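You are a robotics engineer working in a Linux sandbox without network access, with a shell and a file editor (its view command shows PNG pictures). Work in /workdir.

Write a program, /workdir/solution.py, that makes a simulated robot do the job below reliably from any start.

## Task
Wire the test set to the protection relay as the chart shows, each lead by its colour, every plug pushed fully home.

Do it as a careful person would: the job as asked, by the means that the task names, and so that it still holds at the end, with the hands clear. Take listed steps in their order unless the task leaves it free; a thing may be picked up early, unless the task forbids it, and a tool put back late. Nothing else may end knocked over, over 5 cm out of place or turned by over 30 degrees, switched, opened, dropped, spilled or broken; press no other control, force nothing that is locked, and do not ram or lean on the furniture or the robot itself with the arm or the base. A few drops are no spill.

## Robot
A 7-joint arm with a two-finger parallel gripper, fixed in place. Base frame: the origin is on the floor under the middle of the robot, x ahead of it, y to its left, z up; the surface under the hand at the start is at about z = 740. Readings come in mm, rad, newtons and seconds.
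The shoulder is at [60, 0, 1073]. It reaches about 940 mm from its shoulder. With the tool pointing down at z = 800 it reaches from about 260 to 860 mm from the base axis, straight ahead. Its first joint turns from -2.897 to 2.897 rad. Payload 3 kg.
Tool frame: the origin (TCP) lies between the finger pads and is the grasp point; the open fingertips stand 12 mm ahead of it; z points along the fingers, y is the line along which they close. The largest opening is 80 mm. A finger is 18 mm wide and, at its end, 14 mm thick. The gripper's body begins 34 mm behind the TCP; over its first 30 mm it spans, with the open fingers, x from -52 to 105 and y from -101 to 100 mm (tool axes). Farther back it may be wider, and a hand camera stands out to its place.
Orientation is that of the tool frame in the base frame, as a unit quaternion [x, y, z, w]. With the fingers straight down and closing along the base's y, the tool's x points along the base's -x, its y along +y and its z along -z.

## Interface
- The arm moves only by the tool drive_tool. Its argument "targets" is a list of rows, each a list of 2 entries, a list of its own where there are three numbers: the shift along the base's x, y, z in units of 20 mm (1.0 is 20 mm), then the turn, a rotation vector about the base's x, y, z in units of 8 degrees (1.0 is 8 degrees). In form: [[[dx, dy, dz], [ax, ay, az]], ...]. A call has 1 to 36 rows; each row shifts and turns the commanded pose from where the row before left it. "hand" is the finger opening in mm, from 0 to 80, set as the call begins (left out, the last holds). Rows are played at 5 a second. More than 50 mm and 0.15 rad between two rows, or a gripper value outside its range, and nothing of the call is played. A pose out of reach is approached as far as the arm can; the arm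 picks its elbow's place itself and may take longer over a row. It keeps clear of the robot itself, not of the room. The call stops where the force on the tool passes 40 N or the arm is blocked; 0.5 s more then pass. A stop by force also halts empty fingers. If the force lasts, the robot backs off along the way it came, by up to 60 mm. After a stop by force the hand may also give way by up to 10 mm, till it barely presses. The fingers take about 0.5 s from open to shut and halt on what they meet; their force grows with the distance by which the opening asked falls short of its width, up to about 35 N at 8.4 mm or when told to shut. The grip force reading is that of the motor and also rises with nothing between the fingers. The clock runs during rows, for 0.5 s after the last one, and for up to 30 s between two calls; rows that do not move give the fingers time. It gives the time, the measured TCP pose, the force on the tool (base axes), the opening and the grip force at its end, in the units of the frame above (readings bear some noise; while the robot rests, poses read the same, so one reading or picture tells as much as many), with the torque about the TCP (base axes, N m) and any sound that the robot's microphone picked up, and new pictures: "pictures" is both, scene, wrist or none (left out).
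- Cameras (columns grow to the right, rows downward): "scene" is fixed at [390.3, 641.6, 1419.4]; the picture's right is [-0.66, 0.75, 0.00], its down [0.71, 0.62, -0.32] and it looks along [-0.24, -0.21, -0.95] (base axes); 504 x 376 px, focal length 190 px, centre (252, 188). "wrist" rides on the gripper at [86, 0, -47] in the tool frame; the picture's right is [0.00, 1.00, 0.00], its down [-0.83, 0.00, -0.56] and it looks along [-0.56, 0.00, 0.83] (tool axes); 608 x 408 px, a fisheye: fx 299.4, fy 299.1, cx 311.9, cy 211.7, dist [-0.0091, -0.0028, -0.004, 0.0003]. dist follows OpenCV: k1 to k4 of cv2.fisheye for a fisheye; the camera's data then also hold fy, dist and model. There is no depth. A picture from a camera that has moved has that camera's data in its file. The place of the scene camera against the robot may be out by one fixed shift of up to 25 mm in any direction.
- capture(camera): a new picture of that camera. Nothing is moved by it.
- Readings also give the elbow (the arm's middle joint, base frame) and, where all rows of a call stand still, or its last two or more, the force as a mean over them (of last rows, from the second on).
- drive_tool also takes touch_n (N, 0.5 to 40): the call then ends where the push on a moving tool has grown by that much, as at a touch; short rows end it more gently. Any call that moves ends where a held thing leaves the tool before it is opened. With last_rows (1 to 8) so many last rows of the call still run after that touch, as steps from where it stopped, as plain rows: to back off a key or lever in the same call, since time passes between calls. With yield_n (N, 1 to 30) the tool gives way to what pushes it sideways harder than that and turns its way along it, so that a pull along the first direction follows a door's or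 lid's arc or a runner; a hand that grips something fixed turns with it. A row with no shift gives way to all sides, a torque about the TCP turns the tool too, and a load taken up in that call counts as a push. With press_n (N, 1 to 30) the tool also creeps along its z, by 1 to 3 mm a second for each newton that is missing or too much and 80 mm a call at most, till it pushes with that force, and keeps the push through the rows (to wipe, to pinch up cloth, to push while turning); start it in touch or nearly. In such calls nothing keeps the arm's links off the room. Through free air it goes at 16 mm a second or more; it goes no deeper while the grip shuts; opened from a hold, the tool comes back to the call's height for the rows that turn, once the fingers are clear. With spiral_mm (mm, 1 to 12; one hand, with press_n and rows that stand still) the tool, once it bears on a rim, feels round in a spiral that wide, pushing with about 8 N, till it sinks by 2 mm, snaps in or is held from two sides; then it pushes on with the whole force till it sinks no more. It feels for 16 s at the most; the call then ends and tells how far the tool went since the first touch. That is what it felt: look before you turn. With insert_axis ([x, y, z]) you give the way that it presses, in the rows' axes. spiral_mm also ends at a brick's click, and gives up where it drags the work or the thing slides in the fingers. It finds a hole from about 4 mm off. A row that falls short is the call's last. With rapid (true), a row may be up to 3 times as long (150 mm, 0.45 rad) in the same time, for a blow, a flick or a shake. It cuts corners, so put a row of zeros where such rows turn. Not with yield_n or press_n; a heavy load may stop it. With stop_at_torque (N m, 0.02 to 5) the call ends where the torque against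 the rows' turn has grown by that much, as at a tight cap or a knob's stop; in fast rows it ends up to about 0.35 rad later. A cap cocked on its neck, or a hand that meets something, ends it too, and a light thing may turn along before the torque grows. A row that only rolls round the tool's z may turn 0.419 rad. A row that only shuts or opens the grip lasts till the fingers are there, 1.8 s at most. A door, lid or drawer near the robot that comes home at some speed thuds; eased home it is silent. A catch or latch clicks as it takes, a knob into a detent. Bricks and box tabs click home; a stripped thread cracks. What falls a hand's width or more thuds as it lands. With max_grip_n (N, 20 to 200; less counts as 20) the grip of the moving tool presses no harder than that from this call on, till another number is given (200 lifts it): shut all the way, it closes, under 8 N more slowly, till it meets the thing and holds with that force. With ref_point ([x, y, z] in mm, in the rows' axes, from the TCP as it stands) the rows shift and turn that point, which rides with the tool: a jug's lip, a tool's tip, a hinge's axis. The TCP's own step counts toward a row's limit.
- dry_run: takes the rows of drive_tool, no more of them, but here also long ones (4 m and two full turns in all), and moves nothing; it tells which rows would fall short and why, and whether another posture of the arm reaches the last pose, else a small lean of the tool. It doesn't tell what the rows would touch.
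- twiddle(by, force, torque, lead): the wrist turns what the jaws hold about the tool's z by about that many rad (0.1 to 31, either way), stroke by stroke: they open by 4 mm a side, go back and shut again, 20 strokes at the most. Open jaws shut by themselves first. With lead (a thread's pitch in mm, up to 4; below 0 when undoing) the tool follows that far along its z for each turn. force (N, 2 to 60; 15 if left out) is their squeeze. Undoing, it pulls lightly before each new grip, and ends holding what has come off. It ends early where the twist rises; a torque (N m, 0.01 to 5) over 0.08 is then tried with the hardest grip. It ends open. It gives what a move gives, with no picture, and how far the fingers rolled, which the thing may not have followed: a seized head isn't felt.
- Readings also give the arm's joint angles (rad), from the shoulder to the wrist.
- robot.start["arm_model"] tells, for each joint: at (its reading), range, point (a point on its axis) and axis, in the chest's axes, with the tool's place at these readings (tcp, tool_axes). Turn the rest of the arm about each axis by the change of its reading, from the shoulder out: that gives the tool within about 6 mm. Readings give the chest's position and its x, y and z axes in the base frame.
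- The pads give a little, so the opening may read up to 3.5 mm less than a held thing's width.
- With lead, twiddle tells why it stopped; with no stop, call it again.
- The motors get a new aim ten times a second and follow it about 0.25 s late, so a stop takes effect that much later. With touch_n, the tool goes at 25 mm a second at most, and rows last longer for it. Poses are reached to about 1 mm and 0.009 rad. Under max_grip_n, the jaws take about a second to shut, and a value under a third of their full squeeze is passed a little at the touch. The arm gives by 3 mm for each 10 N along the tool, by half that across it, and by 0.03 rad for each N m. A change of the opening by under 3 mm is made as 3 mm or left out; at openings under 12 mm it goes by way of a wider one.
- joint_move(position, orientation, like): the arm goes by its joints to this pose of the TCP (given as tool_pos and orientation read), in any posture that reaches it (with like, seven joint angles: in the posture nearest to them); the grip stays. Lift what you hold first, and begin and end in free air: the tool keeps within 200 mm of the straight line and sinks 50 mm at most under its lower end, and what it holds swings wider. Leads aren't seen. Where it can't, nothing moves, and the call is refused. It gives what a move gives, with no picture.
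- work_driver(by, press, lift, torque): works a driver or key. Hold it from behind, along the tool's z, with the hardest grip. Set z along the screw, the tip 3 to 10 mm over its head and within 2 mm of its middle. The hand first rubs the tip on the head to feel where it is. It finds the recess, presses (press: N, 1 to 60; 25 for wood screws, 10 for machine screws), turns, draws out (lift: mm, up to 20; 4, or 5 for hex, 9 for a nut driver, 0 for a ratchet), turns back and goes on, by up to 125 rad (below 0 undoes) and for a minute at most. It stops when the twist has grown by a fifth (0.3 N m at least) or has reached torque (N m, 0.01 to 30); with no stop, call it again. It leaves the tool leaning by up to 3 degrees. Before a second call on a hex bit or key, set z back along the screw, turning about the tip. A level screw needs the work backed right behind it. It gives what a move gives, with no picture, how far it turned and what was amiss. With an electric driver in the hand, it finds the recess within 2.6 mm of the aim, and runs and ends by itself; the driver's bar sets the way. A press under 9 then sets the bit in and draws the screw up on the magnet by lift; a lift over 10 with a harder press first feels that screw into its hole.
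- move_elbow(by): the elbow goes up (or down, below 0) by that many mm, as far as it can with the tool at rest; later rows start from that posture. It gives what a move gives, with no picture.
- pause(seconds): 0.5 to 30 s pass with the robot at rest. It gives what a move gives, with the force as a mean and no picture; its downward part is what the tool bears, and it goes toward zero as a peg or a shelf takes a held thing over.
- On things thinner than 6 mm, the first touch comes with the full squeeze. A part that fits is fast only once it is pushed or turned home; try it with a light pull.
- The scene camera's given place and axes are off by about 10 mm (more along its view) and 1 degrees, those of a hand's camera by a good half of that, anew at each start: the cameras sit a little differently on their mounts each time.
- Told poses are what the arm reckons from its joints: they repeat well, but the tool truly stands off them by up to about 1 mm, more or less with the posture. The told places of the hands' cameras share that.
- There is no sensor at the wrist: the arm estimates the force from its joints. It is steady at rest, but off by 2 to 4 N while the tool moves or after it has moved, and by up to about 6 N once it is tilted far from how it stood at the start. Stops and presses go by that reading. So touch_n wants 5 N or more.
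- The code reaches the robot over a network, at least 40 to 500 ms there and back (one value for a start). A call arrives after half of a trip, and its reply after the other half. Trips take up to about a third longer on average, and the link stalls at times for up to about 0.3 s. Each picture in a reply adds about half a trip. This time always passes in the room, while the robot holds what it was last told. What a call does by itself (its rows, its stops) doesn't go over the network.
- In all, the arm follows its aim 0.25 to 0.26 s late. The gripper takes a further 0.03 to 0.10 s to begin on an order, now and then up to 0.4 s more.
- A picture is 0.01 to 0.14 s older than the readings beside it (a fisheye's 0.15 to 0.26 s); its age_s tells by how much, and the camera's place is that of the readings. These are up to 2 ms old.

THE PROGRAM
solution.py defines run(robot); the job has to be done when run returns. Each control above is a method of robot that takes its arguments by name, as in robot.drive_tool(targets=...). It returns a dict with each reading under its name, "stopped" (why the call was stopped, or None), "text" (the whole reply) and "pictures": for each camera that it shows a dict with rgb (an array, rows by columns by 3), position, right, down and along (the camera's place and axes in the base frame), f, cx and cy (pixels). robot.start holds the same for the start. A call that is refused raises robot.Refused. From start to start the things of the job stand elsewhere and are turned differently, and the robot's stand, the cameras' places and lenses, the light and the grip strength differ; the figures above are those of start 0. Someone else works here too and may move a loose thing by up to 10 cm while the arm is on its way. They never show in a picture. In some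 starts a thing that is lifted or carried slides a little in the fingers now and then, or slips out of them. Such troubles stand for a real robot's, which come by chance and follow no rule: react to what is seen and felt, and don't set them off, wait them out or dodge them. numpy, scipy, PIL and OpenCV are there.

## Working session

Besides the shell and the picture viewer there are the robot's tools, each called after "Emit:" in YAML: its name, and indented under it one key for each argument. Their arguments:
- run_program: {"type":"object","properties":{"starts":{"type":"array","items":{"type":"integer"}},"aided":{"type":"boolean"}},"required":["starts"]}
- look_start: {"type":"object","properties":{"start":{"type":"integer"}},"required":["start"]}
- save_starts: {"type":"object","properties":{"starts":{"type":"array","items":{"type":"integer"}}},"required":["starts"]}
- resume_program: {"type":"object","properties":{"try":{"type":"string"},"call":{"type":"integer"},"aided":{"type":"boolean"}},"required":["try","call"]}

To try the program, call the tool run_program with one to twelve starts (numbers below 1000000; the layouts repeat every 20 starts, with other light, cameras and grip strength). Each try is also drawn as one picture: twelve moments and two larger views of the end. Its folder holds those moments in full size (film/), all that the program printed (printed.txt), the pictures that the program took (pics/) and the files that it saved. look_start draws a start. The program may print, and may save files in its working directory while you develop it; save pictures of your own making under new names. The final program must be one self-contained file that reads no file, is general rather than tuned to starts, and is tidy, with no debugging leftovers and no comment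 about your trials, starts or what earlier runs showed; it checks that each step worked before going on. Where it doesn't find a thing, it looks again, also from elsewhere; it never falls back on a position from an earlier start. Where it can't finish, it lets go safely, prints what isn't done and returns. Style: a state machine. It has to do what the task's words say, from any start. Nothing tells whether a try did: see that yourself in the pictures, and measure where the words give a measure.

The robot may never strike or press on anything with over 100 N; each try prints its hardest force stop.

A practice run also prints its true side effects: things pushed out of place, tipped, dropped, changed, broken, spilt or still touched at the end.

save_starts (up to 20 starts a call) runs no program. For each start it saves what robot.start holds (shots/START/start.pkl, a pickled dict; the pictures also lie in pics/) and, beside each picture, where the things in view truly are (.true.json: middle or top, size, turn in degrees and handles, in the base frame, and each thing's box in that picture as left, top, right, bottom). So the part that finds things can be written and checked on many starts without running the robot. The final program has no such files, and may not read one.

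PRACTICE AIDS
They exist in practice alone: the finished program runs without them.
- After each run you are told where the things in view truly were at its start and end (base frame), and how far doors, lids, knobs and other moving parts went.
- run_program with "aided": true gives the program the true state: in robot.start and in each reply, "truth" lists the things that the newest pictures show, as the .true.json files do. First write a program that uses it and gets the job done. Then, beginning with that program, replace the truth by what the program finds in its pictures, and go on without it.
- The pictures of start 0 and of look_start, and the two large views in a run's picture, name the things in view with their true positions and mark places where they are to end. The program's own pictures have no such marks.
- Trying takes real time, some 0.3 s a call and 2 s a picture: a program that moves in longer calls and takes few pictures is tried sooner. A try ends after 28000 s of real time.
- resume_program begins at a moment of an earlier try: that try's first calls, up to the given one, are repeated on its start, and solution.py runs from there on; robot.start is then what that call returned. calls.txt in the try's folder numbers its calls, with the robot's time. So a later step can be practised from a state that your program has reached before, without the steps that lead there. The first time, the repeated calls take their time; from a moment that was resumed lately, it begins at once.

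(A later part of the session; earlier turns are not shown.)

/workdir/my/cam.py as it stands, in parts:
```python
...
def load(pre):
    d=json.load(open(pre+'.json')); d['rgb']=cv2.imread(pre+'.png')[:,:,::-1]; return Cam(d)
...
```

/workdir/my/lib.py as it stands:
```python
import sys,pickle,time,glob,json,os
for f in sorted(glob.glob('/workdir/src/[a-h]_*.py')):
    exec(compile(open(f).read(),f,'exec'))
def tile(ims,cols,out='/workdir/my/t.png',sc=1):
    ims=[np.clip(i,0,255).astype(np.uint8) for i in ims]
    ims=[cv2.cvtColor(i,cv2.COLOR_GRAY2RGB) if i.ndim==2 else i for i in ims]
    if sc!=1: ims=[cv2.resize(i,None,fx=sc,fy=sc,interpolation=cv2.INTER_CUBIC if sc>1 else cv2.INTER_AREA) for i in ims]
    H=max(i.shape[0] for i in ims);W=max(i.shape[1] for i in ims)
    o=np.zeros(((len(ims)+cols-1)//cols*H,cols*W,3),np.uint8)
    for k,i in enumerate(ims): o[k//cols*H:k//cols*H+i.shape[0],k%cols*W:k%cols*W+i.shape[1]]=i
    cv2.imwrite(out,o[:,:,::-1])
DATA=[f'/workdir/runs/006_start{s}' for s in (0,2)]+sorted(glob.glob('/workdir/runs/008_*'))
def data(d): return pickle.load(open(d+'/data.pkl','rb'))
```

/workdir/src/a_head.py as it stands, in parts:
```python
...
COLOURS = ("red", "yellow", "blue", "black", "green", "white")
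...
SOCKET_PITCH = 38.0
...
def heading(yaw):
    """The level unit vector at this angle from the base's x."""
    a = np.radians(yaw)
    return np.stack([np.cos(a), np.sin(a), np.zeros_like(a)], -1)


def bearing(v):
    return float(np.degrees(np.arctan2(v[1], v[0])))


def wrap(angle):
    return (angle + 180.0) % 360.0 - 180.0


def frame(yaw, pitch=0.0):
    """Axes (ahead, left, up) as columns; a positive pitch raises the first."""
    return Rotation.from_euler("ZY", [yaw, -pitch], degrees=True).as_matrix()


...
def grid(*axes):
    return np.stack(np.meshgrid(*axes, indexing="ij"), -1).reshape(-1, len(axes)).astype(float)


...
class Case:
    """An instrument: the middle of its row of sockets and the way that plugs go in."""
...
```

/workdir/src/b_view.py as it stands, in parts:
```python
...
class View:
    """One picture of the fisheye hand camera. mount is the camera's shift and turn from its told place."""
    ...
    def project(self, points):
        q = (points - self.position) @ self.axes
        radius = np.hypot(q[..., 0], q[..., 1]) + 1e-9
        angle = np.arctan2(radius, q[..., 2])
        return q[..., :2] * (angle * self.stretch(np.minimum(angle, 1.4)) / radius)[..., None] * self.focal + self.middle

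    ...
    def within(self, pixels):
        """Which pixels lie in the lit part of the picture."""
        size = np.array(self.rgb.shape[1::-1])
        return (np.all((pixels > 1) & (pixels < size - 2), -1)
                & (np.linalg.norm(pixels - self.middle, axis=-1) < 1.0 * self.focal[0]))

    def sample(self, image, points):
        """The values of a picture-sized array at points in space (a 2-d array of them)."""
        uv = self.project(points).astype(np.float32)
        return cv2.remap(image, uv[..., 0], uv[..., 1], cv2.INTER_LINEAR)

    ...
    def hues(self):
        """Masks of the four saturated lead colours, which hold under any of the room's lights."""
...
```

View /workdir/my/t.png

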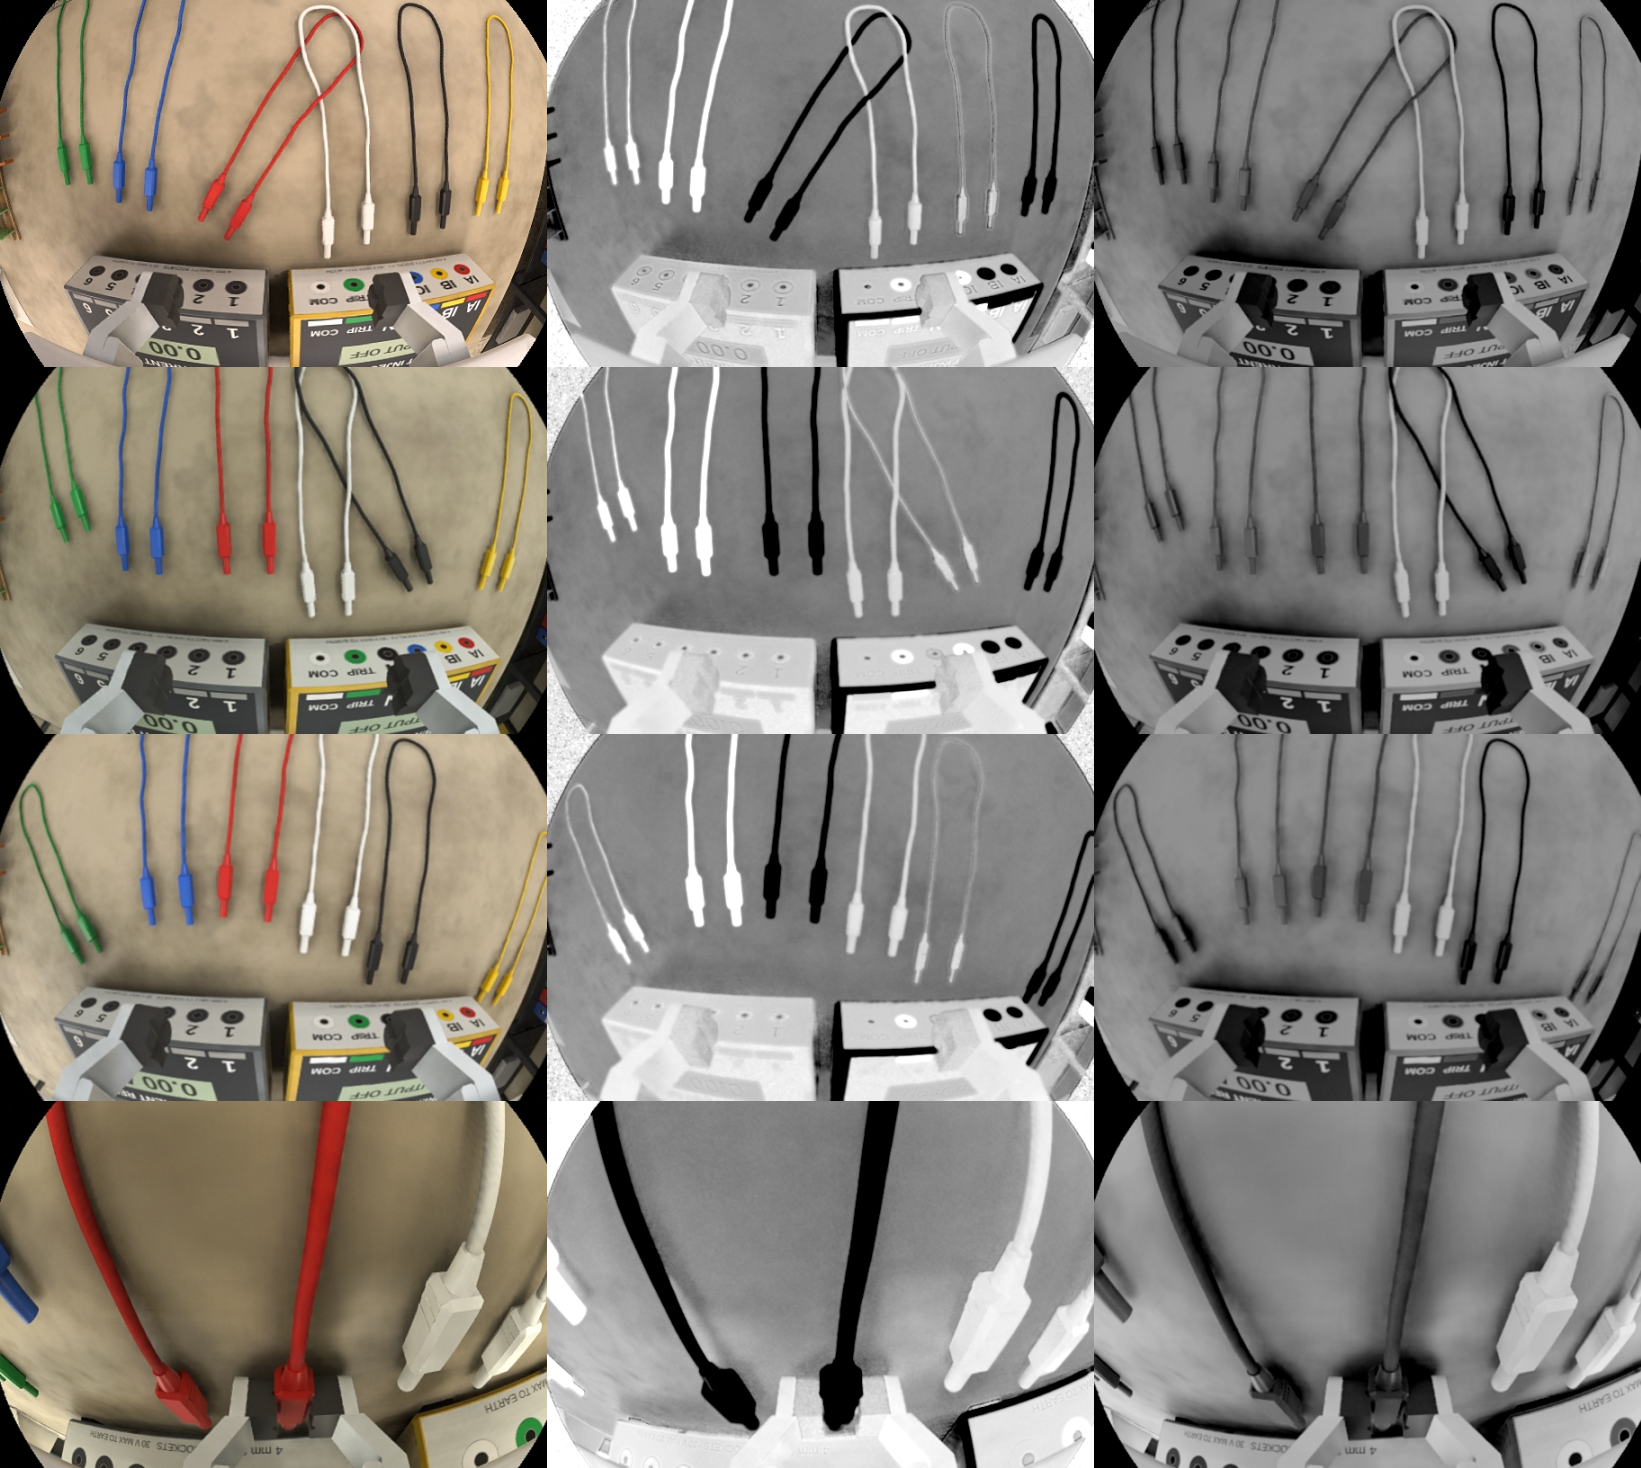

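```bash
cd /workdir/src; cat > d_plugs.py <<'E'

# ---------------------------------------------------------------- finding plugs and cords

BARE, HIDDEN = len(COLOURS), len(COLOURS) + 1   # pixel labels beside the leads' colours

# A plug along its axis, from its middle: round shroud, chamfered square body, conical tail.
PLUG_TIP, PLUG_SHOULDER, PLUG_REAR, PLUG_TAIL = 31.5, 13.5, -18.5, -31.5
PLUG_HALF = 6.0
CORD_RADIUS = 2.0


def prism(*sections):
    return np.array([[s, y, z] for s, outline in sections for y, z in outline])


def circle(radius):
    return radius * heading(np.arange(0.0, 360.0, 30.0))[:, :2]


def octagon(half, chamfer=2.0):
    return [p for a, b in product((-1, 1), (-1, 1))
            for p in ((a * half, b * (half - chamfer)), (a * (half - chamfer), b * half))]


PLUG_PARTS = (
    prism((PLUG_TIP, circle(3.8)), (PLUG_SHOULDER, circle(3.8))),
    prism((PLUG_SHOULDER, octagon(PLUG_HALF)), (PLUG_REAR + 1, octagon(PLUG_HALF)), (PLUG_REAR, octagon(PLUG_HALF - 1))),
    prism((PLUG_REAR, circle(4.0)), (PLUG_TAIL, circle(2.7))),
    prism((PLUG_TAIL, circle(CORD_RADIUS)), (PLUG_TAIL - 9, circle(CORD_RADIUS))),
)


@dataclass
class Plug:
    colour: int
    centre: np.ndarray
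    yaw: float
    pitch: float = 0.0
    match: float = 0.0

    @property
    def axes(self):
        return frame(self.yaw, self.pitch)

    def at(self, along):
        return self.centre + np.multiply.outer(along, self.axes[:, 0])

    def parts(self):
        axes = self.axes
        return [self.centre + part @ axes.T for part in PLUG_PARTS]

    def distance(self, points):
        """How far the points are from the plug, taken as a bar as thick as its body."""
        along = np.clip((points - self.centre) @ self.axes[:, 0], PLUG_TAIL + 6, PLUG_TIP - 6)
        return np.linalg.norm(points - self.at(along), axis=-1) - PLUG_HALF


def outline_distance(view, parts, pixels):
    """Pixel distance outside (below 0: inside) the outline of convex parts, each given by its corners."""
    nearest = np.full(len(pixels), np.inf)
    for part in parts:
        corners = view.project(part)
        corners = corners[cv2.convexHull(corners.astype(np.float32), returnPoints=False)[:, 0]]
        edges = np.roll(corners, -1, 0) - corners
        normals = edges[:, ::-1] * [1, -1] / (np.linalg.norm(edges, axis=1, keepdims=True) + 1e-9)
        nearest = np.minimum(nearest, (pixels @ normals.T - (corners * normals).sum(1)).max(1))
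    return nearest


def paint(mask, view, corners, value=1):
    """Fill the outline of a convex thing; its edges are sampled because the lens bends them."""
    share = np.linspace(0, 1, 9)[:, None]
    for a, b, c in combinations(corners, 3):
        rim = np.concatenate([a + share * (b - a), b + share * (c - b), c + share * (a - c)])
        cv2.fillPoly(mask, [np.round(view.project(rim)).astype(np.int32)], value)


def finger_parts(gap):
    """The pads and the links behind them, in the tool's frame, with a margin."""
    parts = []
    for side in (-1, 1):
        inner = gap / 2 - 1.5
        parts.append(grid([-10, 10.5], [side * inner, side * (inner + 17)], [-13, 13.5]))
        parts.append(np.concatenate([grid([-12, 12], [side * (inner + 8), side * (inner + 18)], [-2]),
                                     grid([-14, 14], [side * (inner + 12), side * (inner + 42)], [-36])]))
    return parts


def label_pixels(view, cases, tool, gap):
    """Give each pixel the colour of the lead that it shows, or BARE (bench), or HIDDEN (hand, cases)."""
    height, width = view.rgb.shape[:2]
    hidden = (~view.within(grid(range(height), range(width))[:, ::-1])).reshape(height, width).astype(np.uint8)
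    position, axes = tool
    for part in finger_parts(gap) + [grid([-20, 22], [-105, 105], [-33, -40])]:
        paint(hidden, view, position + part @ axes.T)
    for case in cases:
        paint(hidden, view, case.corners(1.0))
    seen = hidden == 0

    level = np.log(cv2.GaussianBlur(view.rgb, (0, 0), 0.5) + 6)
    shade = level - np.median(level[seen], 0) if seen.any() else level
    for tolerance in (0.55, 0.3):
        cast = shade - shade.mean(-1, keepdims=True)
        bench = (seen & (np.abs(cast).max(-1) < 0.06) & (np.abs(shade.mean(-1)) < tolerance)).astype(np.float32)
        weight = smooth(bench)[..., None]
        shade = level - smooth(level * bench[..., None]) / np.maximum(weight, 1e-12)

    red, green, blue = np.moveaxis(shade, -1, 0)
    light, cool = shade.mean(-1), blue - red
    tests = {"white": (cool > 0.09) & (light > 0.12),
             "black": (light < -0.55) & (cool > 0.0),
             "yellow": (np.minimum(red, green) - blue > 0.42) & (light > -0.8),
             "red": red - green > 0.5,
             "green": (green - red > 0.42) & (green - blue > 0.08),
             "blue": (cool > 0.72) & (blue - green > 0.2)}
    labels = np.full((height, width), BARE, np.uint8)
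    for colour, test in tests.items():
        labels[test] = COLOURS.index(colour)
    labels[~seen] = HIDDEN
    return labels


def smooth(image):
    """A blur that is mostly local but reaches far where there is nothing near."""
    small = cv2.resize(image, None, fx=0.25, fy=0.25, interpolation=cv2.INTER_AREA)
    small = cv2.GaussianBlur(small, (0, 0), 3) + 0.01 * cv2.GaussianBlur(small, (0, 0), 25)
    return cv2.resize(small, image.shape[1::-1])


def labels_at(view, points):
    """The labels of the pixels that show these points."""
    pixels = np.round(view.project(points)).astype(int)
    inside = view.within(pixels)
    pixels = np.where(inside[..., None], pixels, 0)
    return np.where(inside, view.labels[pixels[..., 1], pixels[..., 0]], HIDDEN)


def evidence_round(view, plug, margin):
    """The pixels on and round a plug that show bench or its colour, and which of them show its colour."""
    parts = plug.parts()
    corners = view.project(np.concatenate(parts))
    scale = view.focal[0] / np.linalg.norm(plug.centre - view.position)
    stride = max(1, int(scale / 1.3))
    low = np.maximum(corners.min(0) - margin * scale, 0).astype(int)
    high = np.minimum(corners.max(0) + margin * scale, view.labels.shape[::-1]).astype(int)
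    pixels = grid(range(low[0], high[0], stride), range(low[1], high[1], stride))
    distance = outline_distance(view, parts, pixels) / scale
    labels = view.labels[tuple(pixels[:, ::-1].astype(int).T)]
    known = (distance < margin) & ((labels == plug.colour) | (labels == BARE))
    share_seen = known[distance < 0].mean() if (distance < 0).any() else 0.0
    return pixels[known], (labels == plug.colour)[known].astype(float), scale, share_seen


def fit_plug(views, guess, moves, stiffness):
    """Fit a plug's outline to the views. moves: the allowed changes of (x, y, z, yaw, pitch), one a row."""
    def moved(x):
        change = x @ moves
        return Plug(guess.colour, guess.centre + change[:3], guess.yaw + change[3], guess.pitch + change[4])

    def misfit(x, evidence, blur):
        parts = moved(x).parts()
        errors = [np.clip(0.5 - outline_distance(view, parts, pixels) / (blur * scale), 0, 1) - own
                  for view, (pixels, own, scale, _) in zip(views, evidence)]
        return np.concatenate(errors + [x * stiffness])

    x = np.zeros(len(moves))
    for margin, blur in ((6.0, 4.0), (3.0, 1.5)):
        evidence = [evidence_round(view, moved(x), margin) for view in views]
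        step = least_squares(lambda dx: misfit(x + dx - 1, evidence, blur), np.ones(len(x)),
                             diff_step=0.05, xtol=0.01, ftol=1e-3, max_nfev=15)
        x = x + step.x - 1
    plug = moved(x)
    plug.match = outline_match(views, plug)
    return plug


def outline_match(views, plug):
    """The overlap (0 to 1) of a plug's outline with its colour, lessened where little of it is seen."""
    both = either = 0.0
    shares = []
    for view in views:
        pixels, own, scale, share_seen = evidence_round(view, plug, 3.0)
        inside = outline_distance(view, plug.parts(), pixels) < 0
        both += (inside * own).sum()
        either += np.maximum(inside, own).sum()
        shares.append(share_seen)
    return both / max(either, 1.0) * min(1.0, max(shares) / 0.6)

E
cat > ../my/t6.py <<'E'
from lib import *
x=pickle.load(open('cal1.pkl','rb')); mount=np.r_[x[:3],np.degrees(x[3:6])]
cases=[Case(x[6:9],np.degrees(x[9])),Case(x[10:13],np.degrees(x[13]))]
PAL=np.array([[255,0,0],[255,230,0],[0,60,255],[0,0,0],[0,200,0],[255,255,255],[150,130,100],[120,0,120]])
def mk(l):
    v=View(l['pictures']['wrist'],mount); v.labels=label_pixels(v,cases,(np.array(l['tool_pos']),Rotation.from_quat(l['orientation']).as_matrix()),l['finger_gap']); return v
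L=pickle.load(open('../runs/004_start1/log.pkl','rb'))
V=[mk(l) for l in L[:10]]
L5=pickle.load(open('../runs/005_start1/log.pkl','rb'))
V5=[mk(l) for l in L5[1:]]
tile([i for v in (V[0],V[9],V5[0],V5[5],V5[-2],V5[-1]) for i in (v.rgb,0.6*PAL[v.labels]+0.4*v.rgb)],4,sc=0.75)
plugs=[(0,608,-176,-16),(0,601,-221,-16),(2,503,-242,-7),(3,556,12,6),(3,561,-32,6),(4,577,-379,-17),(4,559,-419,-29)]
fits=[]
for c,px,py,yaw in plugs:
    g=Plug(c,np.array([px,py,746.]),yaw)
    vs=[v for v in V if np.linalg.norm(v.position-g.centre)<230 and evidence_round(v,g,3)[3]>0.9]
    t=time.time();p=fit_plug(vs,g,np.eye(5),0.05); print(c,len(vs),p.centre.round(1),round(p.yaw,1),round(p.pitch,1),round(p.match,2),round(time.time()-t,2)); fits.append((p,vs))
def setp(q):
    global PLUG_PARTS
    PLUG_PARTS=(prism((q[0],circle(q[1])),(13.5,circle(q[1]))),prism((q[2],octagon(q[3],q[4])),(q[5]+1,octagon(q[3],q[4])),(q[5],octagon(q[3]-1,q[4]))),prism((q[5],circle(q[6])),(-31.5,circle(q[7]))),prism((-31.5,circle(q[8])),(-40.5,circle(q[8]))))
for col in (0,2,3,4):
  ev=[(p,v,evidence_round(v,p,3)) for p,vs in fits for v in vs if p.colour==col]
  def f(q):
    setp(q); return np.concatenate([np.clip(0.5-outline_distance(v,p.parts(),e[0])/(1.2*e[2]),0,1)-e[1] for p,v,e in ev])
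  print(col,least_squares(f,[31.5,3.8,13.5,6,2,-18.5,4,2.7,2],diff_step=0.01).x.round(2))
E
cd ../my; rm -f t.png; python3 t6.py
```

```text
0 4 [ 606.2 -174.   745.8] -16.2 0.7 0.91 0.22
0 3 [ 599.5 -218.9  745.9] -16.0 0.7 0.91 0.18
2 4 [ 502.4 -241.3  745.5] -7.3 0.1 0.94 0.2
3 4 [554.6  13.4 745. ] 6.2 -0.4 0.56 0.3
3 5 [559.  -31.5 745.3] 6.1 0.2 0.59 0.31
4 3 [ 575.9 -377.4  745.9] -16.9 0.6 0.93 0.17
4 1 [ 556.9 -417.1  744.6] -26.3 4.7 0.93 0.05
0 [ 31.5   3.8  13.5   6.    2.  -18.5   4.    2.7   2. ]
2 [ 31.5   3.8  13.5   6.    2.  -18.5   4.    2.7   2. ]
3 [ 31.5   3.8  13.5   6.    2.  -18.5   4.    2.7   2. ]
4 [ 31.5   3.8  13.5   6.    2.  -18.5   4.    2.7   2. ]
```

View /workdir/my/t.png

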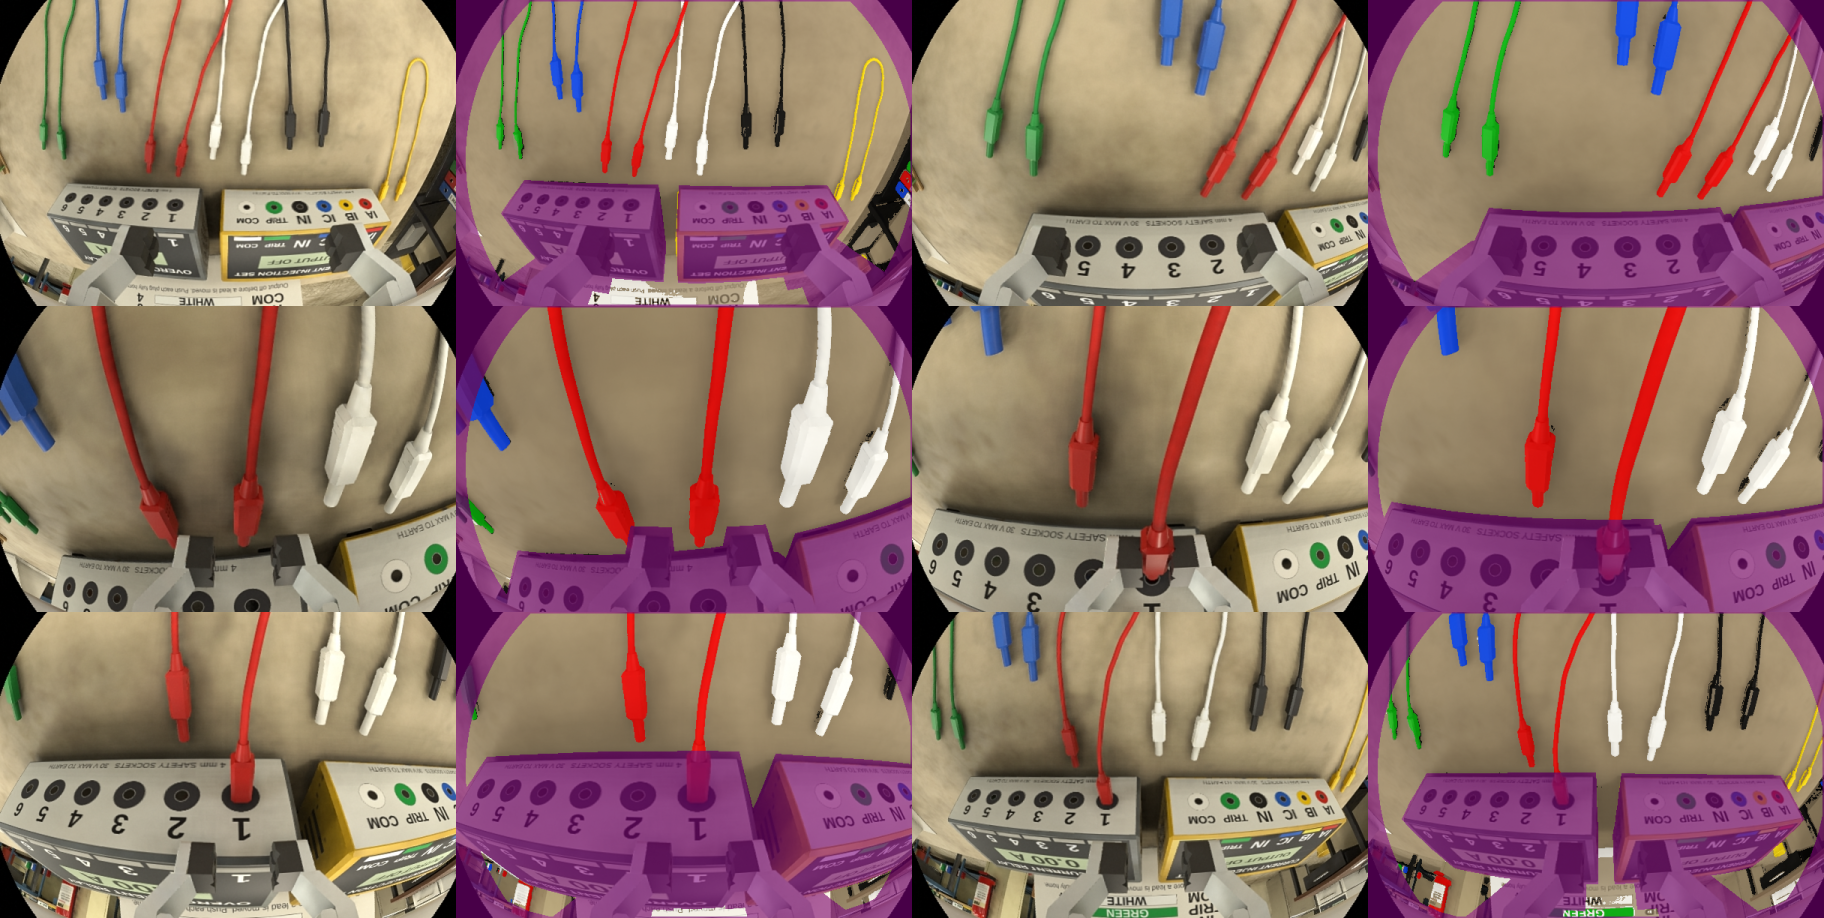

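```bash
cd /workdir/my; python3 - <<'E'
s=open('t6.py').read()
s=s.replace("    global PLUG_PARTS\n    PLUG_PARTS=","    import lib\n    lib.PLUG_PARTS=").replace("for col in (0,2,3,4)","for col in (0,2,4)")
s+='''
ims=[]
def crop(v,P,r=45):
    u=v.project(P).astype(int); return cv2.resize(cv2.getRectSubPix(v.rgb,(2*r,2*r),(float(u[0]),float(u[1]))),(360,360),interpolation=cv2.INTER_NEAREST),cv2.resize(cv2.getRectSubPix(PAL[v.labels].astype(np.float32),(2*r,2*r),(float(u[0]),float(u[1]))),(360,360),interpolation=cv2.INTER_NEAREST)
for v in (V[0],V[2],V[3],V[4]):
    ims+=crop(v,np.array([558,-10,746.]),60)
    for P in ([556,12,752],[556,18,746],[556,6,746],[556,22,740],[556,2,740],[556,40,740]):
        u=v.project(np.array(P,float)).round().astype(int); print(v.rgb[min(u[1],407),u[0]],end=' ')
    print()
tile(ims,4)
'''
open('t6.py','w').write(s)
E
rm -f t.png; python3 t6.py | tail -7
```

```text
0 [ 33.33   3.86  13.15   6.22   1.97 -18.5    4.76   2.06   2.06]
2 [ 32.83   3.67  13.35   6.1    1.92 -19.17   4.65   2.15   1.86]
4 [ 33.05   3.69  12.56   6.26   2.25 -18.32   4.75   2.05   2.08]
[67. 64. 58.] [67. 63. 57.] [51. 44. 31.] [71. 63. 50.] [139. 122.  93.] [194. 174. 134.] 
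[91. 86. 79.] [93. 88. 80.] [37. 34. 28.] [93. 88. 79.] [133. 118.  89.] [196. 177. 137.] 
[84. 82. 75.] [36. 32. 24.] [84. 81. 75.] [109.  94.  70.] [83. 81. 74.] [181. 163. 123.] 
[78. 74. 67.] [67. 63. 53.] [116. 104.  82.] [146. 128.  97.] [134. 117.  89.] [202. 181. 140.] 
```

View /workdir/my/t.png

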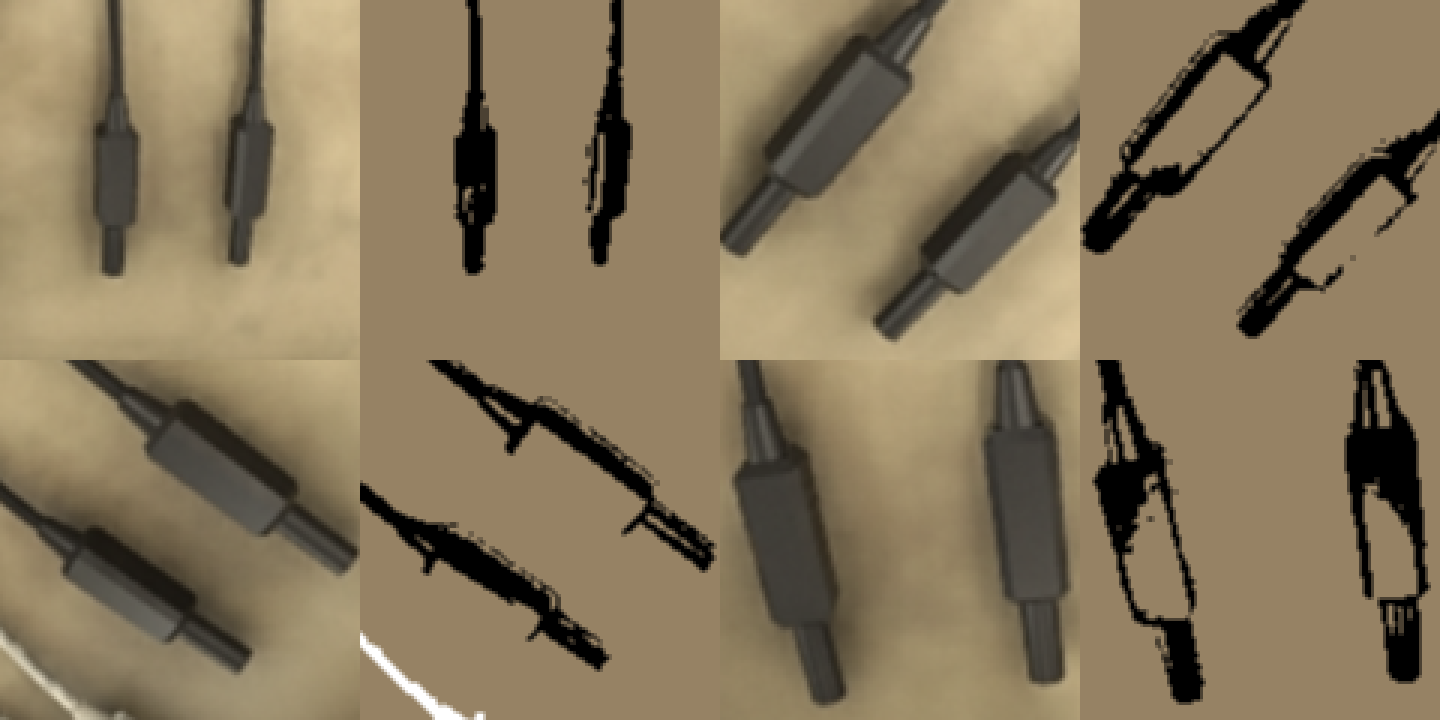

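```bash
cd /workdir/src; python3 - <<'E'
s=open('d_plugs.py').read()
s=s.replace("31.5, 13.5, -18.5, -31.5","31.5, 11.5, -20.2, -31.5").replace("circle(4.0)), (PLUG_TAIL, circle(2.7))","circle(4.4)), (PLUG_TAIL, circle(2.6))")
old=s[s.index('    tests = {"white"'):s.index("    labels[~seen] = HIDDEN")]
new='''    tests = {"yellow": (np.minimum(red, green) - blue > 0.42) & (light > -0.9),
             "red": red - green > 0.5,
             "green": (green - red > 0.42) & (green - blue > 0.08),
             "blue": (cool > 0.72) & (blue - green > 0.2)}
    off_fringe = cv2.dilate(np.any(list(tests.values()), 0).astype(np.uint8), np.ones((5, 5))) == 0
    tests = {"white": off_fringe & (light > 0.0) & (cool > 0.07) & (cool + 0.3 * light > 0.17),
             "black": off_fringe & (light < -0.22) & (np.clip(5 * cool, -0.1, 0.8) - light > 1.0), **tests}
    labels = np.full((height, width), BARE, np.uint8)
    labels[off_fringe & (cool > 0.14)] = HIDDEN
    for colour, test in tests.items():
        labels[test] = COLOURS.index(colour)
'''
s=s.replace(old,new)
s+='''
def plug_pattern():
    """Places (along, across) on a plug seen from above, and just beside it, with their weights."""
    places = grid(np.arange(-42.0, 41.0, 2.0), np.arange(-11.0, 11.1, 2.0))
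    along, across = places[:, 0], np.abs(places[:, 1])
    radius = np.select([along > PLUG_TIP, along > PLUG_SHOULDER, along > PLUG_REAR, along > PLUG_TAIL],
                       [-9.0, 3.8, PLUG_HALF, 3.3], CORD_RADIUS)
    on = across < radius
    beside = (across > radius + 2.5) & (across < np.maximum(radius, 0) + 7) & (np.abs(along - PLUG_TIP) > 3)
    return places[on], places[beside]


def plug_guesses(views, colour, region, cell=2.0):
    """Poses at which a plug of this colour may lie. region: a 2-d array of points at a lying plug's height."""
    votes = np.stack([labels_at(view, region) for view in views])
    own = (votes == colour).any(0) & ~(votes == BARE).any(0)
    covered = ~own & ~(votes == BARE).any(0)
    density = cv2.GaussianBlur(own.astype(np.float32), (0, 0), 5 / cell)
    cores = (density > 0.45) & (density == cv2.dilate(density, np.ones((9, 9))))
    on, beside = plug_pattern()
    yaws = np.arange(0.0, 360.0, 7.5)
    turns = np.stack([heading(yaws)[:, :2], heading(yaws + 90)[:, :2]], 1)
    shifts = grid(range(-7, 8), range(-7, 8)).astype(int)
    filled, own = np.pad(own + 0.5 * covered, 40), np.pad(own, 40)
    row_way = bearing(region[1, 0] - region[0, 0])

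    def mean_over(image, cells, places):
        offsets = np.round(places @ turns / cell).astype(int)
        return image[cells[:, None, None, 0] + offsets[..., 0], cells[:, None, None, 1] + offsets[..., 1]].mean(-1)

    guesses = []
    for core in np.argwhere(cores)[np.argsort(-density[cores])[:10]]:
        cells = core + shifts + 40
        cells = cells[filled[cells[:, 0], cells[:, 1]] > 0]
        score = mean_over(filled, cells, on) - 0.8 * mean_over(own, cells, beside)
        best, turn = np.unravel_index(score.argmax(), score.shape)
        if score[best, turn] > 0.5:
            row, column = np.clip(cells[best] - 40, 0, np.array(region.shape[:2]) - 1)
            guesses.append(Plug(colour, region[row, column], wrap(row_way + yaws[turn]), match=score[best, turn]))
    return distinct(guesses)


def distinct(plugs):
    kept = []
    for plug in sorted(plugs, key=lambda p: -p.match):
        if all(other.distance(plug.at(-4.0)) > 2 for other in kept):
            kept.append(plug)
    return kept


def settle_plug(views, guess):
    """The best fit of a lying plug near the guess, pointing either way."""
    views = sorted((v for v in views if evidence_round(v, guess, 1.0)[3] > 0.3),
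                   key=lambda v: np.linalg.norm(v.position - guess.centre))[:2]
    if not views:
        return Plug(guess.colour, guess.centre, guess.yaw)
    turned = Plug(guess.colour, guess.at(PLUG_SHOULDER + PLUG_REAR), wrap(guess.yaw + 180), -guess.pitch)
    moves = np.eye(5) if len(views) > 1 else np.eye(5)[[0, 1, 3]]
    stiffness = [0.02, 0.02, 0.5, 0.02, 0.4] if len(views) > 1 else 0.02
    return max((fit_plug(views, g, moves, stiffness) for g in (guess, turned)), key=lambda p: p.match)


def find_plugs(views, colour, region):
    """The plugs of this colour that lie in the region, the clearest first."""
    fitted = [settle_plug(views, guess) for guess in plug_guesses(views, colour, region)[:4]]
    return distinct([plug for plug in fitted if plug.match > 0.6])

'''
open('d_plugs.py','w').write(s)
E
cat > e_chart.py <<'E'

# ---------------------------------------------------------------- reading the chart

def glyph(patch):
    """The dark figure nearest the middle of a light patch, centred and brought to one height; None if there is none."""
    paper = cv2.morphologyEx(patch, cv2.MORPH_CLOSE, np.ones((21, 21)))
    ink = 1 - patch / np.maximum(paper, 1)
    count, labels, stats, centres = cv2.connectedComponentsWithStats((ink > max(0.25, 0.5 * ink.max())).astype(np.uint8))
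    tall = [i for i in range(1, count) if 0.3 < stats[i, 3] / len(patch) < 0.9]
    if not tall:
        return None
    left, top, width, height, _ = stats[min(tall, key=lambda i: np.linalg.norm(centres[i] - np.array(patch.shape[::-1]) / 2))]
    scale = 24 / height
    warp = np.array([[scale, 0, 14 - scale * (left + width / 2)], [0, scale, 14 - scale * (top + height / 2)]])
    figure = cv2.GaussianBlur(cv2.warpAffine(ink, warp, (28, 28)), (0, 0), 1.0).ravel()
    figure -= figure.mean()
    return figure / np.linalg.norm(figure)


def relay_numerals(view, relay):
    """The figures printed over the relay's six sockets."""
    up, left = np.meshgrid(np.linspace(36, 13, 64), np.linspace(12, -12, 64), indexing="ij")
    return [glyph(view.sample(view.rgb, relay.at(0.0, left + (2.5 - i) * SOCKET_PITCH, 0 * up + up)).mean(-1))
            for i in range(6)]


def chart_numerals(view, yaw):
    """The figures in the chart's relay column, row by row, or None where the chart is not found."""
    across, up = np.meshgrid(np.linspace(1, -1, 1000), np.linspace(0.7, -0.7, 700))
    points = view.position + np.stack([np.ones_like(up), across, up], -1) @ frame(yaw, -20.0).T
    grey = view.sample(view.rgb, points).mean(-1)
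    bars = [coloured_bars(view.sample(view.hues[c].astype(np.float32), points) > 0.5) for c in view.hues]
    rows = [COLOURS.index(c) for c in view.hues]
    sheet = np.array([(x, 40 * (row + y)) for row in rows for x, y in ((0, -0.4), (200, -0.4), (200, 0.4), (0, 0.4))])
    for found in product(*bars):
        corners = np.concatenate(found)
        mapping, _ = cv2.findHomography(sheet, corners)
        if mapping is None or np.abs(cv2.perspectiveTransform(sheet[None], mapping)[0] - corners).max() > 7:
            continue
        patches = []
        for row in range(6):
            x, y = np.meshgrid(np.linspace(215, 295, 110), 40 * (row + np.linspace(-0.6, 0.6, 64)))
            uv = cv2.perspectiveTransform(np.stack([x, y], -1), mapping).astype(np.float32)
            patches.append(cv2.remap(grey, uv[..., 0], uv[..., 1], cv2.INTER_LINEAR))
        return [glyph(patch) for patch in patches]
    return None


def coloured_bars(mask):
    """The corners (clockwise from the top left) of the long level bars in a mask."""
    mask = cv2.morphologyEx(mask.astype(np.uint8), cv2.MORPH_CLOSE, np.ones((3, 41)))
    bars = []
    for contour in cv2.findContours(mask, cv2.RETR_EXTERNAL, cv2.CHAIN_APPROX_NONE)[0]:
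        points = contour[:, 0].astype(float)
        if np.ptp(points[:, 0]) > 90 and np.ptp(points[:, 0]) > 2.5 * np.ptp(points[:, 1]):
            bars.append(points[np.argmax(points @ np.array([[-1, 1, 1, -1], [-1, -1, 1, 1]]), 0)])
    return sorted(bars, key=lambda bar: bar[0, 0] - bar[1, 0])[:4]


def match_numerals(chart, relay):
    """For each row of the chart the relay socket that bears the same figure; None if any is in doubt."""
    if chart is None or any(figure is None for figure in chart + relay):
        return None
    likeness = np.array(chart) @ np.array(relay).T
    sockets = likeness.argmax(1)
    return sockets.tolist() if len(set(sockets)) == 6 and likeness.max(1).min() > 0.6 else None

E
sed -i 's/0 \* up + up/up/' e_chart.py
cat > ../my/t7.py <<'E'
from lib import *
import lib
CAM=np.array([86.3,0,-47.3])
PAL=np.array([[255,0,0],[255,230,0],[0,60,255],[0,0,0],[0,200,0],[255,255,255],[150,130,100],[120,0,120]])
def tool_of(v):
    A=np.array([[0,1,0],[-.8268,0,-.5625],[-.5625,0,.8268]]).T
    R=v.told_axes@A.T; return v.told_position-R@CAM,R
ims=[]
g0=lib.glyph
P=[]
def g(p): P.append(p); return g0(p)
lib.glyph=g
for d in DATA:
    D=data(d); cases=[Case(*c) for c in D['cases']]; s=int(d.split('start')[1])
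    mid=Case((cases[0].centre+cases[1].centre)/2,(cases[0].yaw+cases[1].yaw)/2)
    t=time.time()
    V=[View(p,D['mount']) for p in D['over']]
    for v in V: v.labels=label_pixels(v,cases,tool_of(v),80)
    a,l=np.meshgrid(np.arange(-330,80,2.),np.arange(-480,480,2.),indexing='ij'); reg=mid.at(a,l,-39.)
    T=[t_ for c in('scene','wrist') for t_ in json.load(open(f'/workdir/shots/{s}/pics/000_{c}.true.json'))['things'] if 'plug' in t_['name']]
    o=''
    for c in range(6):
        for p in find_plugs(V,c,reg):
            tt=min(T,key=lambda q:np.linalg.norm(p.centre-q['centre'])); e=(p.centre-tt['centre'])@p.axes
            o+=f"{COLOURS[c][:3]} {p.match:.2f} "+(f"{e[0]:.0f},{e[1]:.0f},{e[2]:.0f},{wrap(p.yaw-tt['yaw']-90):.0f}" if abs(e).max()<15 else '')+'|'
    print(s,round(time.time()-t,1),o)
    P.clear()
    r=relay_numerals(View(D['cal'][2],D['mount']),cases[1]); c=chart_numerals(View(D['chart'],D['mount']),mid.yaw)
    print(match_numerals(c,r), c and all(x is not None for x in c+r) and np.sort(np.array(c)@np.array(r).T,1)[:,-2:].round(2).T.tolist())
    ims.append(np.hstack(P))
tile(ims,1)
E
cd ../my; rm -f t.png; python3 t7.py
```

```text
0 2.1 red 0.94 -2,0,0,-0|red 0.93 -2,0,-0,-0|yel 0.87 -5,-1,1,-3|yel 0.79 -7,-1,-0,2|blu 0.94 -2,1,0,0|blu 0.93 -1,1,-0,0|bla 0.87 -2,1,-0,-0|bla 0.86 -2,1,-0,-0|bla 0.62 |bla 0.60 |gre 0.95 -1,0,0,0|gre 0.93 -1,1,0,0|whi 0.91 |whi 0.90 |
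[0, 2, 4, 1, 5, 3] [[0.5299999713897705, 0.7099999785423279, 0.800000011920929, 0.7400000095367432, 0.7799999713897705, 0.5199999809265137], [0.9300000071525574, 0.8500000238418579, 0.8500000238418579, 0.8799999952316284, 0.8799999952316284, 0.8199999928474426]]
2 1.7 red 0.93 -2,1,-0,-0|red 0.93 -2,-0,-0,-0|yel 0.90 -2,1,-1,0|yel 0.88 -2,1,-1,0|blu 0.93 -2,-0,0,0|blu 0.91 -1,1,-0,1|bla 0.64 |gre 0.90 -1,-0,-1,-0|gre 0.88 -1,0,-1,-0|whi 0.90 |whi 0.87 |
[0, 2, 4, 1, 5, 3] [[0.5400000214576721, 0.7099999785423279, 0.8100000023841858, 0.7699999809265137, 0.7200000286102295, 0.5600000023841858], [0.949999988079071, 0.8899999856948853, 0.8199999928474426, 0.8199999928474426, 0.8600000143051147, 0.8899999856948853]]
12 1.8 red 0.94 0,-1,1,-0|red 0.94 1,-1,0,0|yel 0.88 0,-2,0,-1|yel 0.84 -0,-1,0,0|blu 0.94 0,-1,1,0|blu 0.94 0,-2,0,0|gre 0.94 0,-2,-0,-0|gre 0.93 -0,-2,0,0|whi 0.90 |whi 0.89 |
[0, 2, 4, 1, 5, 3] [[0.550000011920929, 0.6899999976158142, 0.8100000023841858, 0.75, 0.6800000071525574, 0.5699999928474426], [0.9300000071525574, 0.8399999737739563, 0.8199999928474426, 0.8500000238418579, 0.8399999737739563, 0.8700000047683716]]
13 2.0 red 0.94 -2,-0,1,-0|red 0.92 -2,-0,1,-0|yel 0.89 -3,-0,0,0|yel 0.87 -1,-0,1,-0|blu 0.93 -1,-0,0,0|blu 0.92 -2,0,1,1|bla 0.82 -1,-1,0,0|bla 0.80 -1,-1,0,0|bla 0.61 |gre 0.88 -0,-1,-1,0|gre 0.87 |whi 0.86 |whi 0.86 -3,0,2,0|
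[0, 2, 4, 1, 5, 3] [[0.550000011920929, 0.6899999976158142, 0.7900000214576721, 0.75, 0.699999988079071, 0.5799999833106995], [0.9300000071525574, 0.8199999928474426, 0.8399999737739563, 0.8999999761581421, 0.8500000238418579, 0.8799999952316284]]
17 1.9 red 0.94 -0,-1,0,-0|red 0.93 -1,-1,0,-0|yel 0.88 |yel 0.86 |blu 0.94 -1,-1,0,0|blu 0.93 -1,-1,0,0|bla 0.62 |gre 0.89 -1,-1,-1,0|gre 0.86 0,-2,-1,0|whi 0.90 -1,-1,2,-0|whi 0.88 -1,-1,2,-0|
[0, 2, 4, 1, 5, 3] [[0.5299999713897705, 0.7300000190734863, 0.7799999713897705, 0.7799999713897705, 0.7400000095367432, 0.550000011920929], [0.9300000071525574, 0.7900000214576721, 0.8299999833106995, 0.8600000143051147, 0.8600000143051147, 0.8700000047683716]]
18 1.8 red 0.94 -1,-0,-0,0|red 0.93 -0,-0,-0,-0|yel 0.90 -1,-1,1,0|yel 0.89 -1,-1,1,0|blu 0.93 -1,-1,0,-0|blu 0.87 -1,-1,-0,-0|bla 0.64 |gre 0.87 -1,0,-0,-0|gre 0.86 0,-0,-1,-0|whi 0.89 |whi 0.86 |
[0, 2, 4, 1, 5, 3] [[0.550000011920929, 0.7099999785423279, 0.7799999713897705, 0.7799999713897705, 0.6800000071525574, 0.5400000214576721], [0.949999988079071, 0.8899999856948853, 0.8299999833106995, 0.8500000238418579, 0.800000011920929, 0.8899999856948853]]
4 1.7 red 0.93 -0,0,-0,-1|red 0.93 0,0,-1,-0|yel 0.87 |yel 0.86 |blu 0.95 0,-0,1,-0|blu 0.94 -0,-1,1,-0|bla 0.62 |gre 0.95 -1,-1,2,0|gre 0.92 -0,-0,2,-0|whi 0.92 -1,0,2,-0|whi 0.92 0,-1,2,-0|
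[0, 2, 4, 1, 5, 3] [[0.5400000214576721, 0.6700000166893005, 0.7900000214576721, 0.7400000095367432, 0.7599999904632568, 0.550000011920929], [0.9399999976158142, 0.8199999928474426, 0.8299999833106995, 0.8500000238418579, 0.8700000047683716, 0.8899999856948853]]
6 1.9 red 0.94 -1,-1,-0,0|red 0.94 -1,-1,0,0|yel 0.89 -2,-1,-0,0|yel 0.86 -1,-1,0,0|blu 0.93 -1,-1,-1,0|blu 0.93 -1,-0,-0,-0|bla 0.63 |gre 0.93 -1,-1,-0,0|gre 0.91 -0,-1,-1,0|whi 0.88 |whi 0.86 |
None [[0.5199999809265137, 0.7200000286102295, 0.8100000023841858, 0.75, 0.7300000190734863, 0.550000011920929], [0.9300000071525574, 0.8899999856948853, 0.8199999928474426, 0.8899999856948853, 0.8500000238418579, 0.8999999761581421]]
7 2.1 red 0.94 -2,0,2,0|red 0.93 -2,0,2,0|yel 0.87 -1,-0,1,-0|yel 0.85 -1,-0,1,-1|blu 0.95 -2,0,3,-0|blu 0.93 -2,1,3,-0|bla 0.63 |gre 0.95 -1,2,3,-0|gre 0.93 -1,2,3,-0|whi 0.88 |whi 0.88 |
[0, 2, 4, 1, 5, 3] [[0.550000011920929, 0.6899999976158142, 0.7599999904632568, 0.7300000190734863, 0.75, 0.5199999809265137], [0.9399999976158142, 0.8500000238418579, 0.8399999737739563, 0.8700000047683716, 0.800000011920929, 0.9200000166893005]]
9 2.2 red 0.93 -2,0,-2,-1|red 0.93 -1,1,-2,0|yel 0.88 -3,1,-1,1|yel 0.84 -2,1,-2,0|blu 0.93 -1,1,-1,0|blu 0.92 -1,1,-1,-0|bla 0.79 -1,0,-2,-1|bla 0.79 -1,1,-3,1|bla 0.68 |gre 0.92 -1,1,-2,0|gre 0.91 -1,2,-1,-0|whi 0.87 |whi 0.86 |
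[0, 2, 4, 1, 5, 3] [[0.5400000214576721, 0.7400000095367432, 0.7900000214576721, 0.7699999809265137, 0.6899999976158142, 0.5400000214576721], [0.9399999976158142, 0.8700000047683716, 0.8299999833106995, 0.8799999952316284, 0.8399999737739563, 0.8799999952316284]]
```

View /workdir/my/t.png

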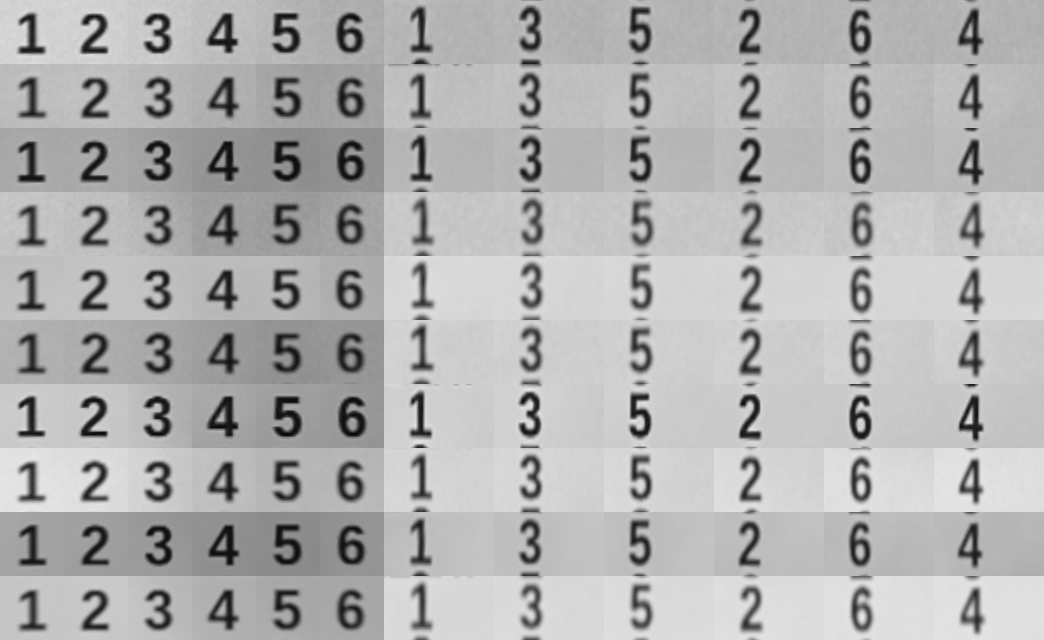

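```bash
cd /workdir/my; cat >> lib.py <<'E'
CAM=np.array([86.3,0,-47.3])
PAL=np.array([[255,0,0],[255,230,0],[0,60,255],[0,0,0],[0,200,0],[255,255,255],[150,130,100],[120,0,120]])
def tool_of(v):
    A=np.array([[0,1,0],[-.8268,0,-.5625],[-.5625,0,.8268]]).T
    R=v.told_axes@A.T; return v.told_position-R@CAM,R
E
cat > t8.py <<'E'
from lib import *
ims=[]
for d in (DATA[0],DATA[1],DATA[4]):
    D=data(d); cases=[Case(*c) for c in D['cases']]
    V=[View(p,D['mount']) for p in D['over']]
    for v in V: v.labels=label_pixels(v,cases,tool_of(v),80); ims.append(0.8*PAL[v.labels]+0.2*v.rgb)
tile(ims,3,sc=0.85)
E
rm -f t.png; python3 t8.py
```

```text
(no output)
```

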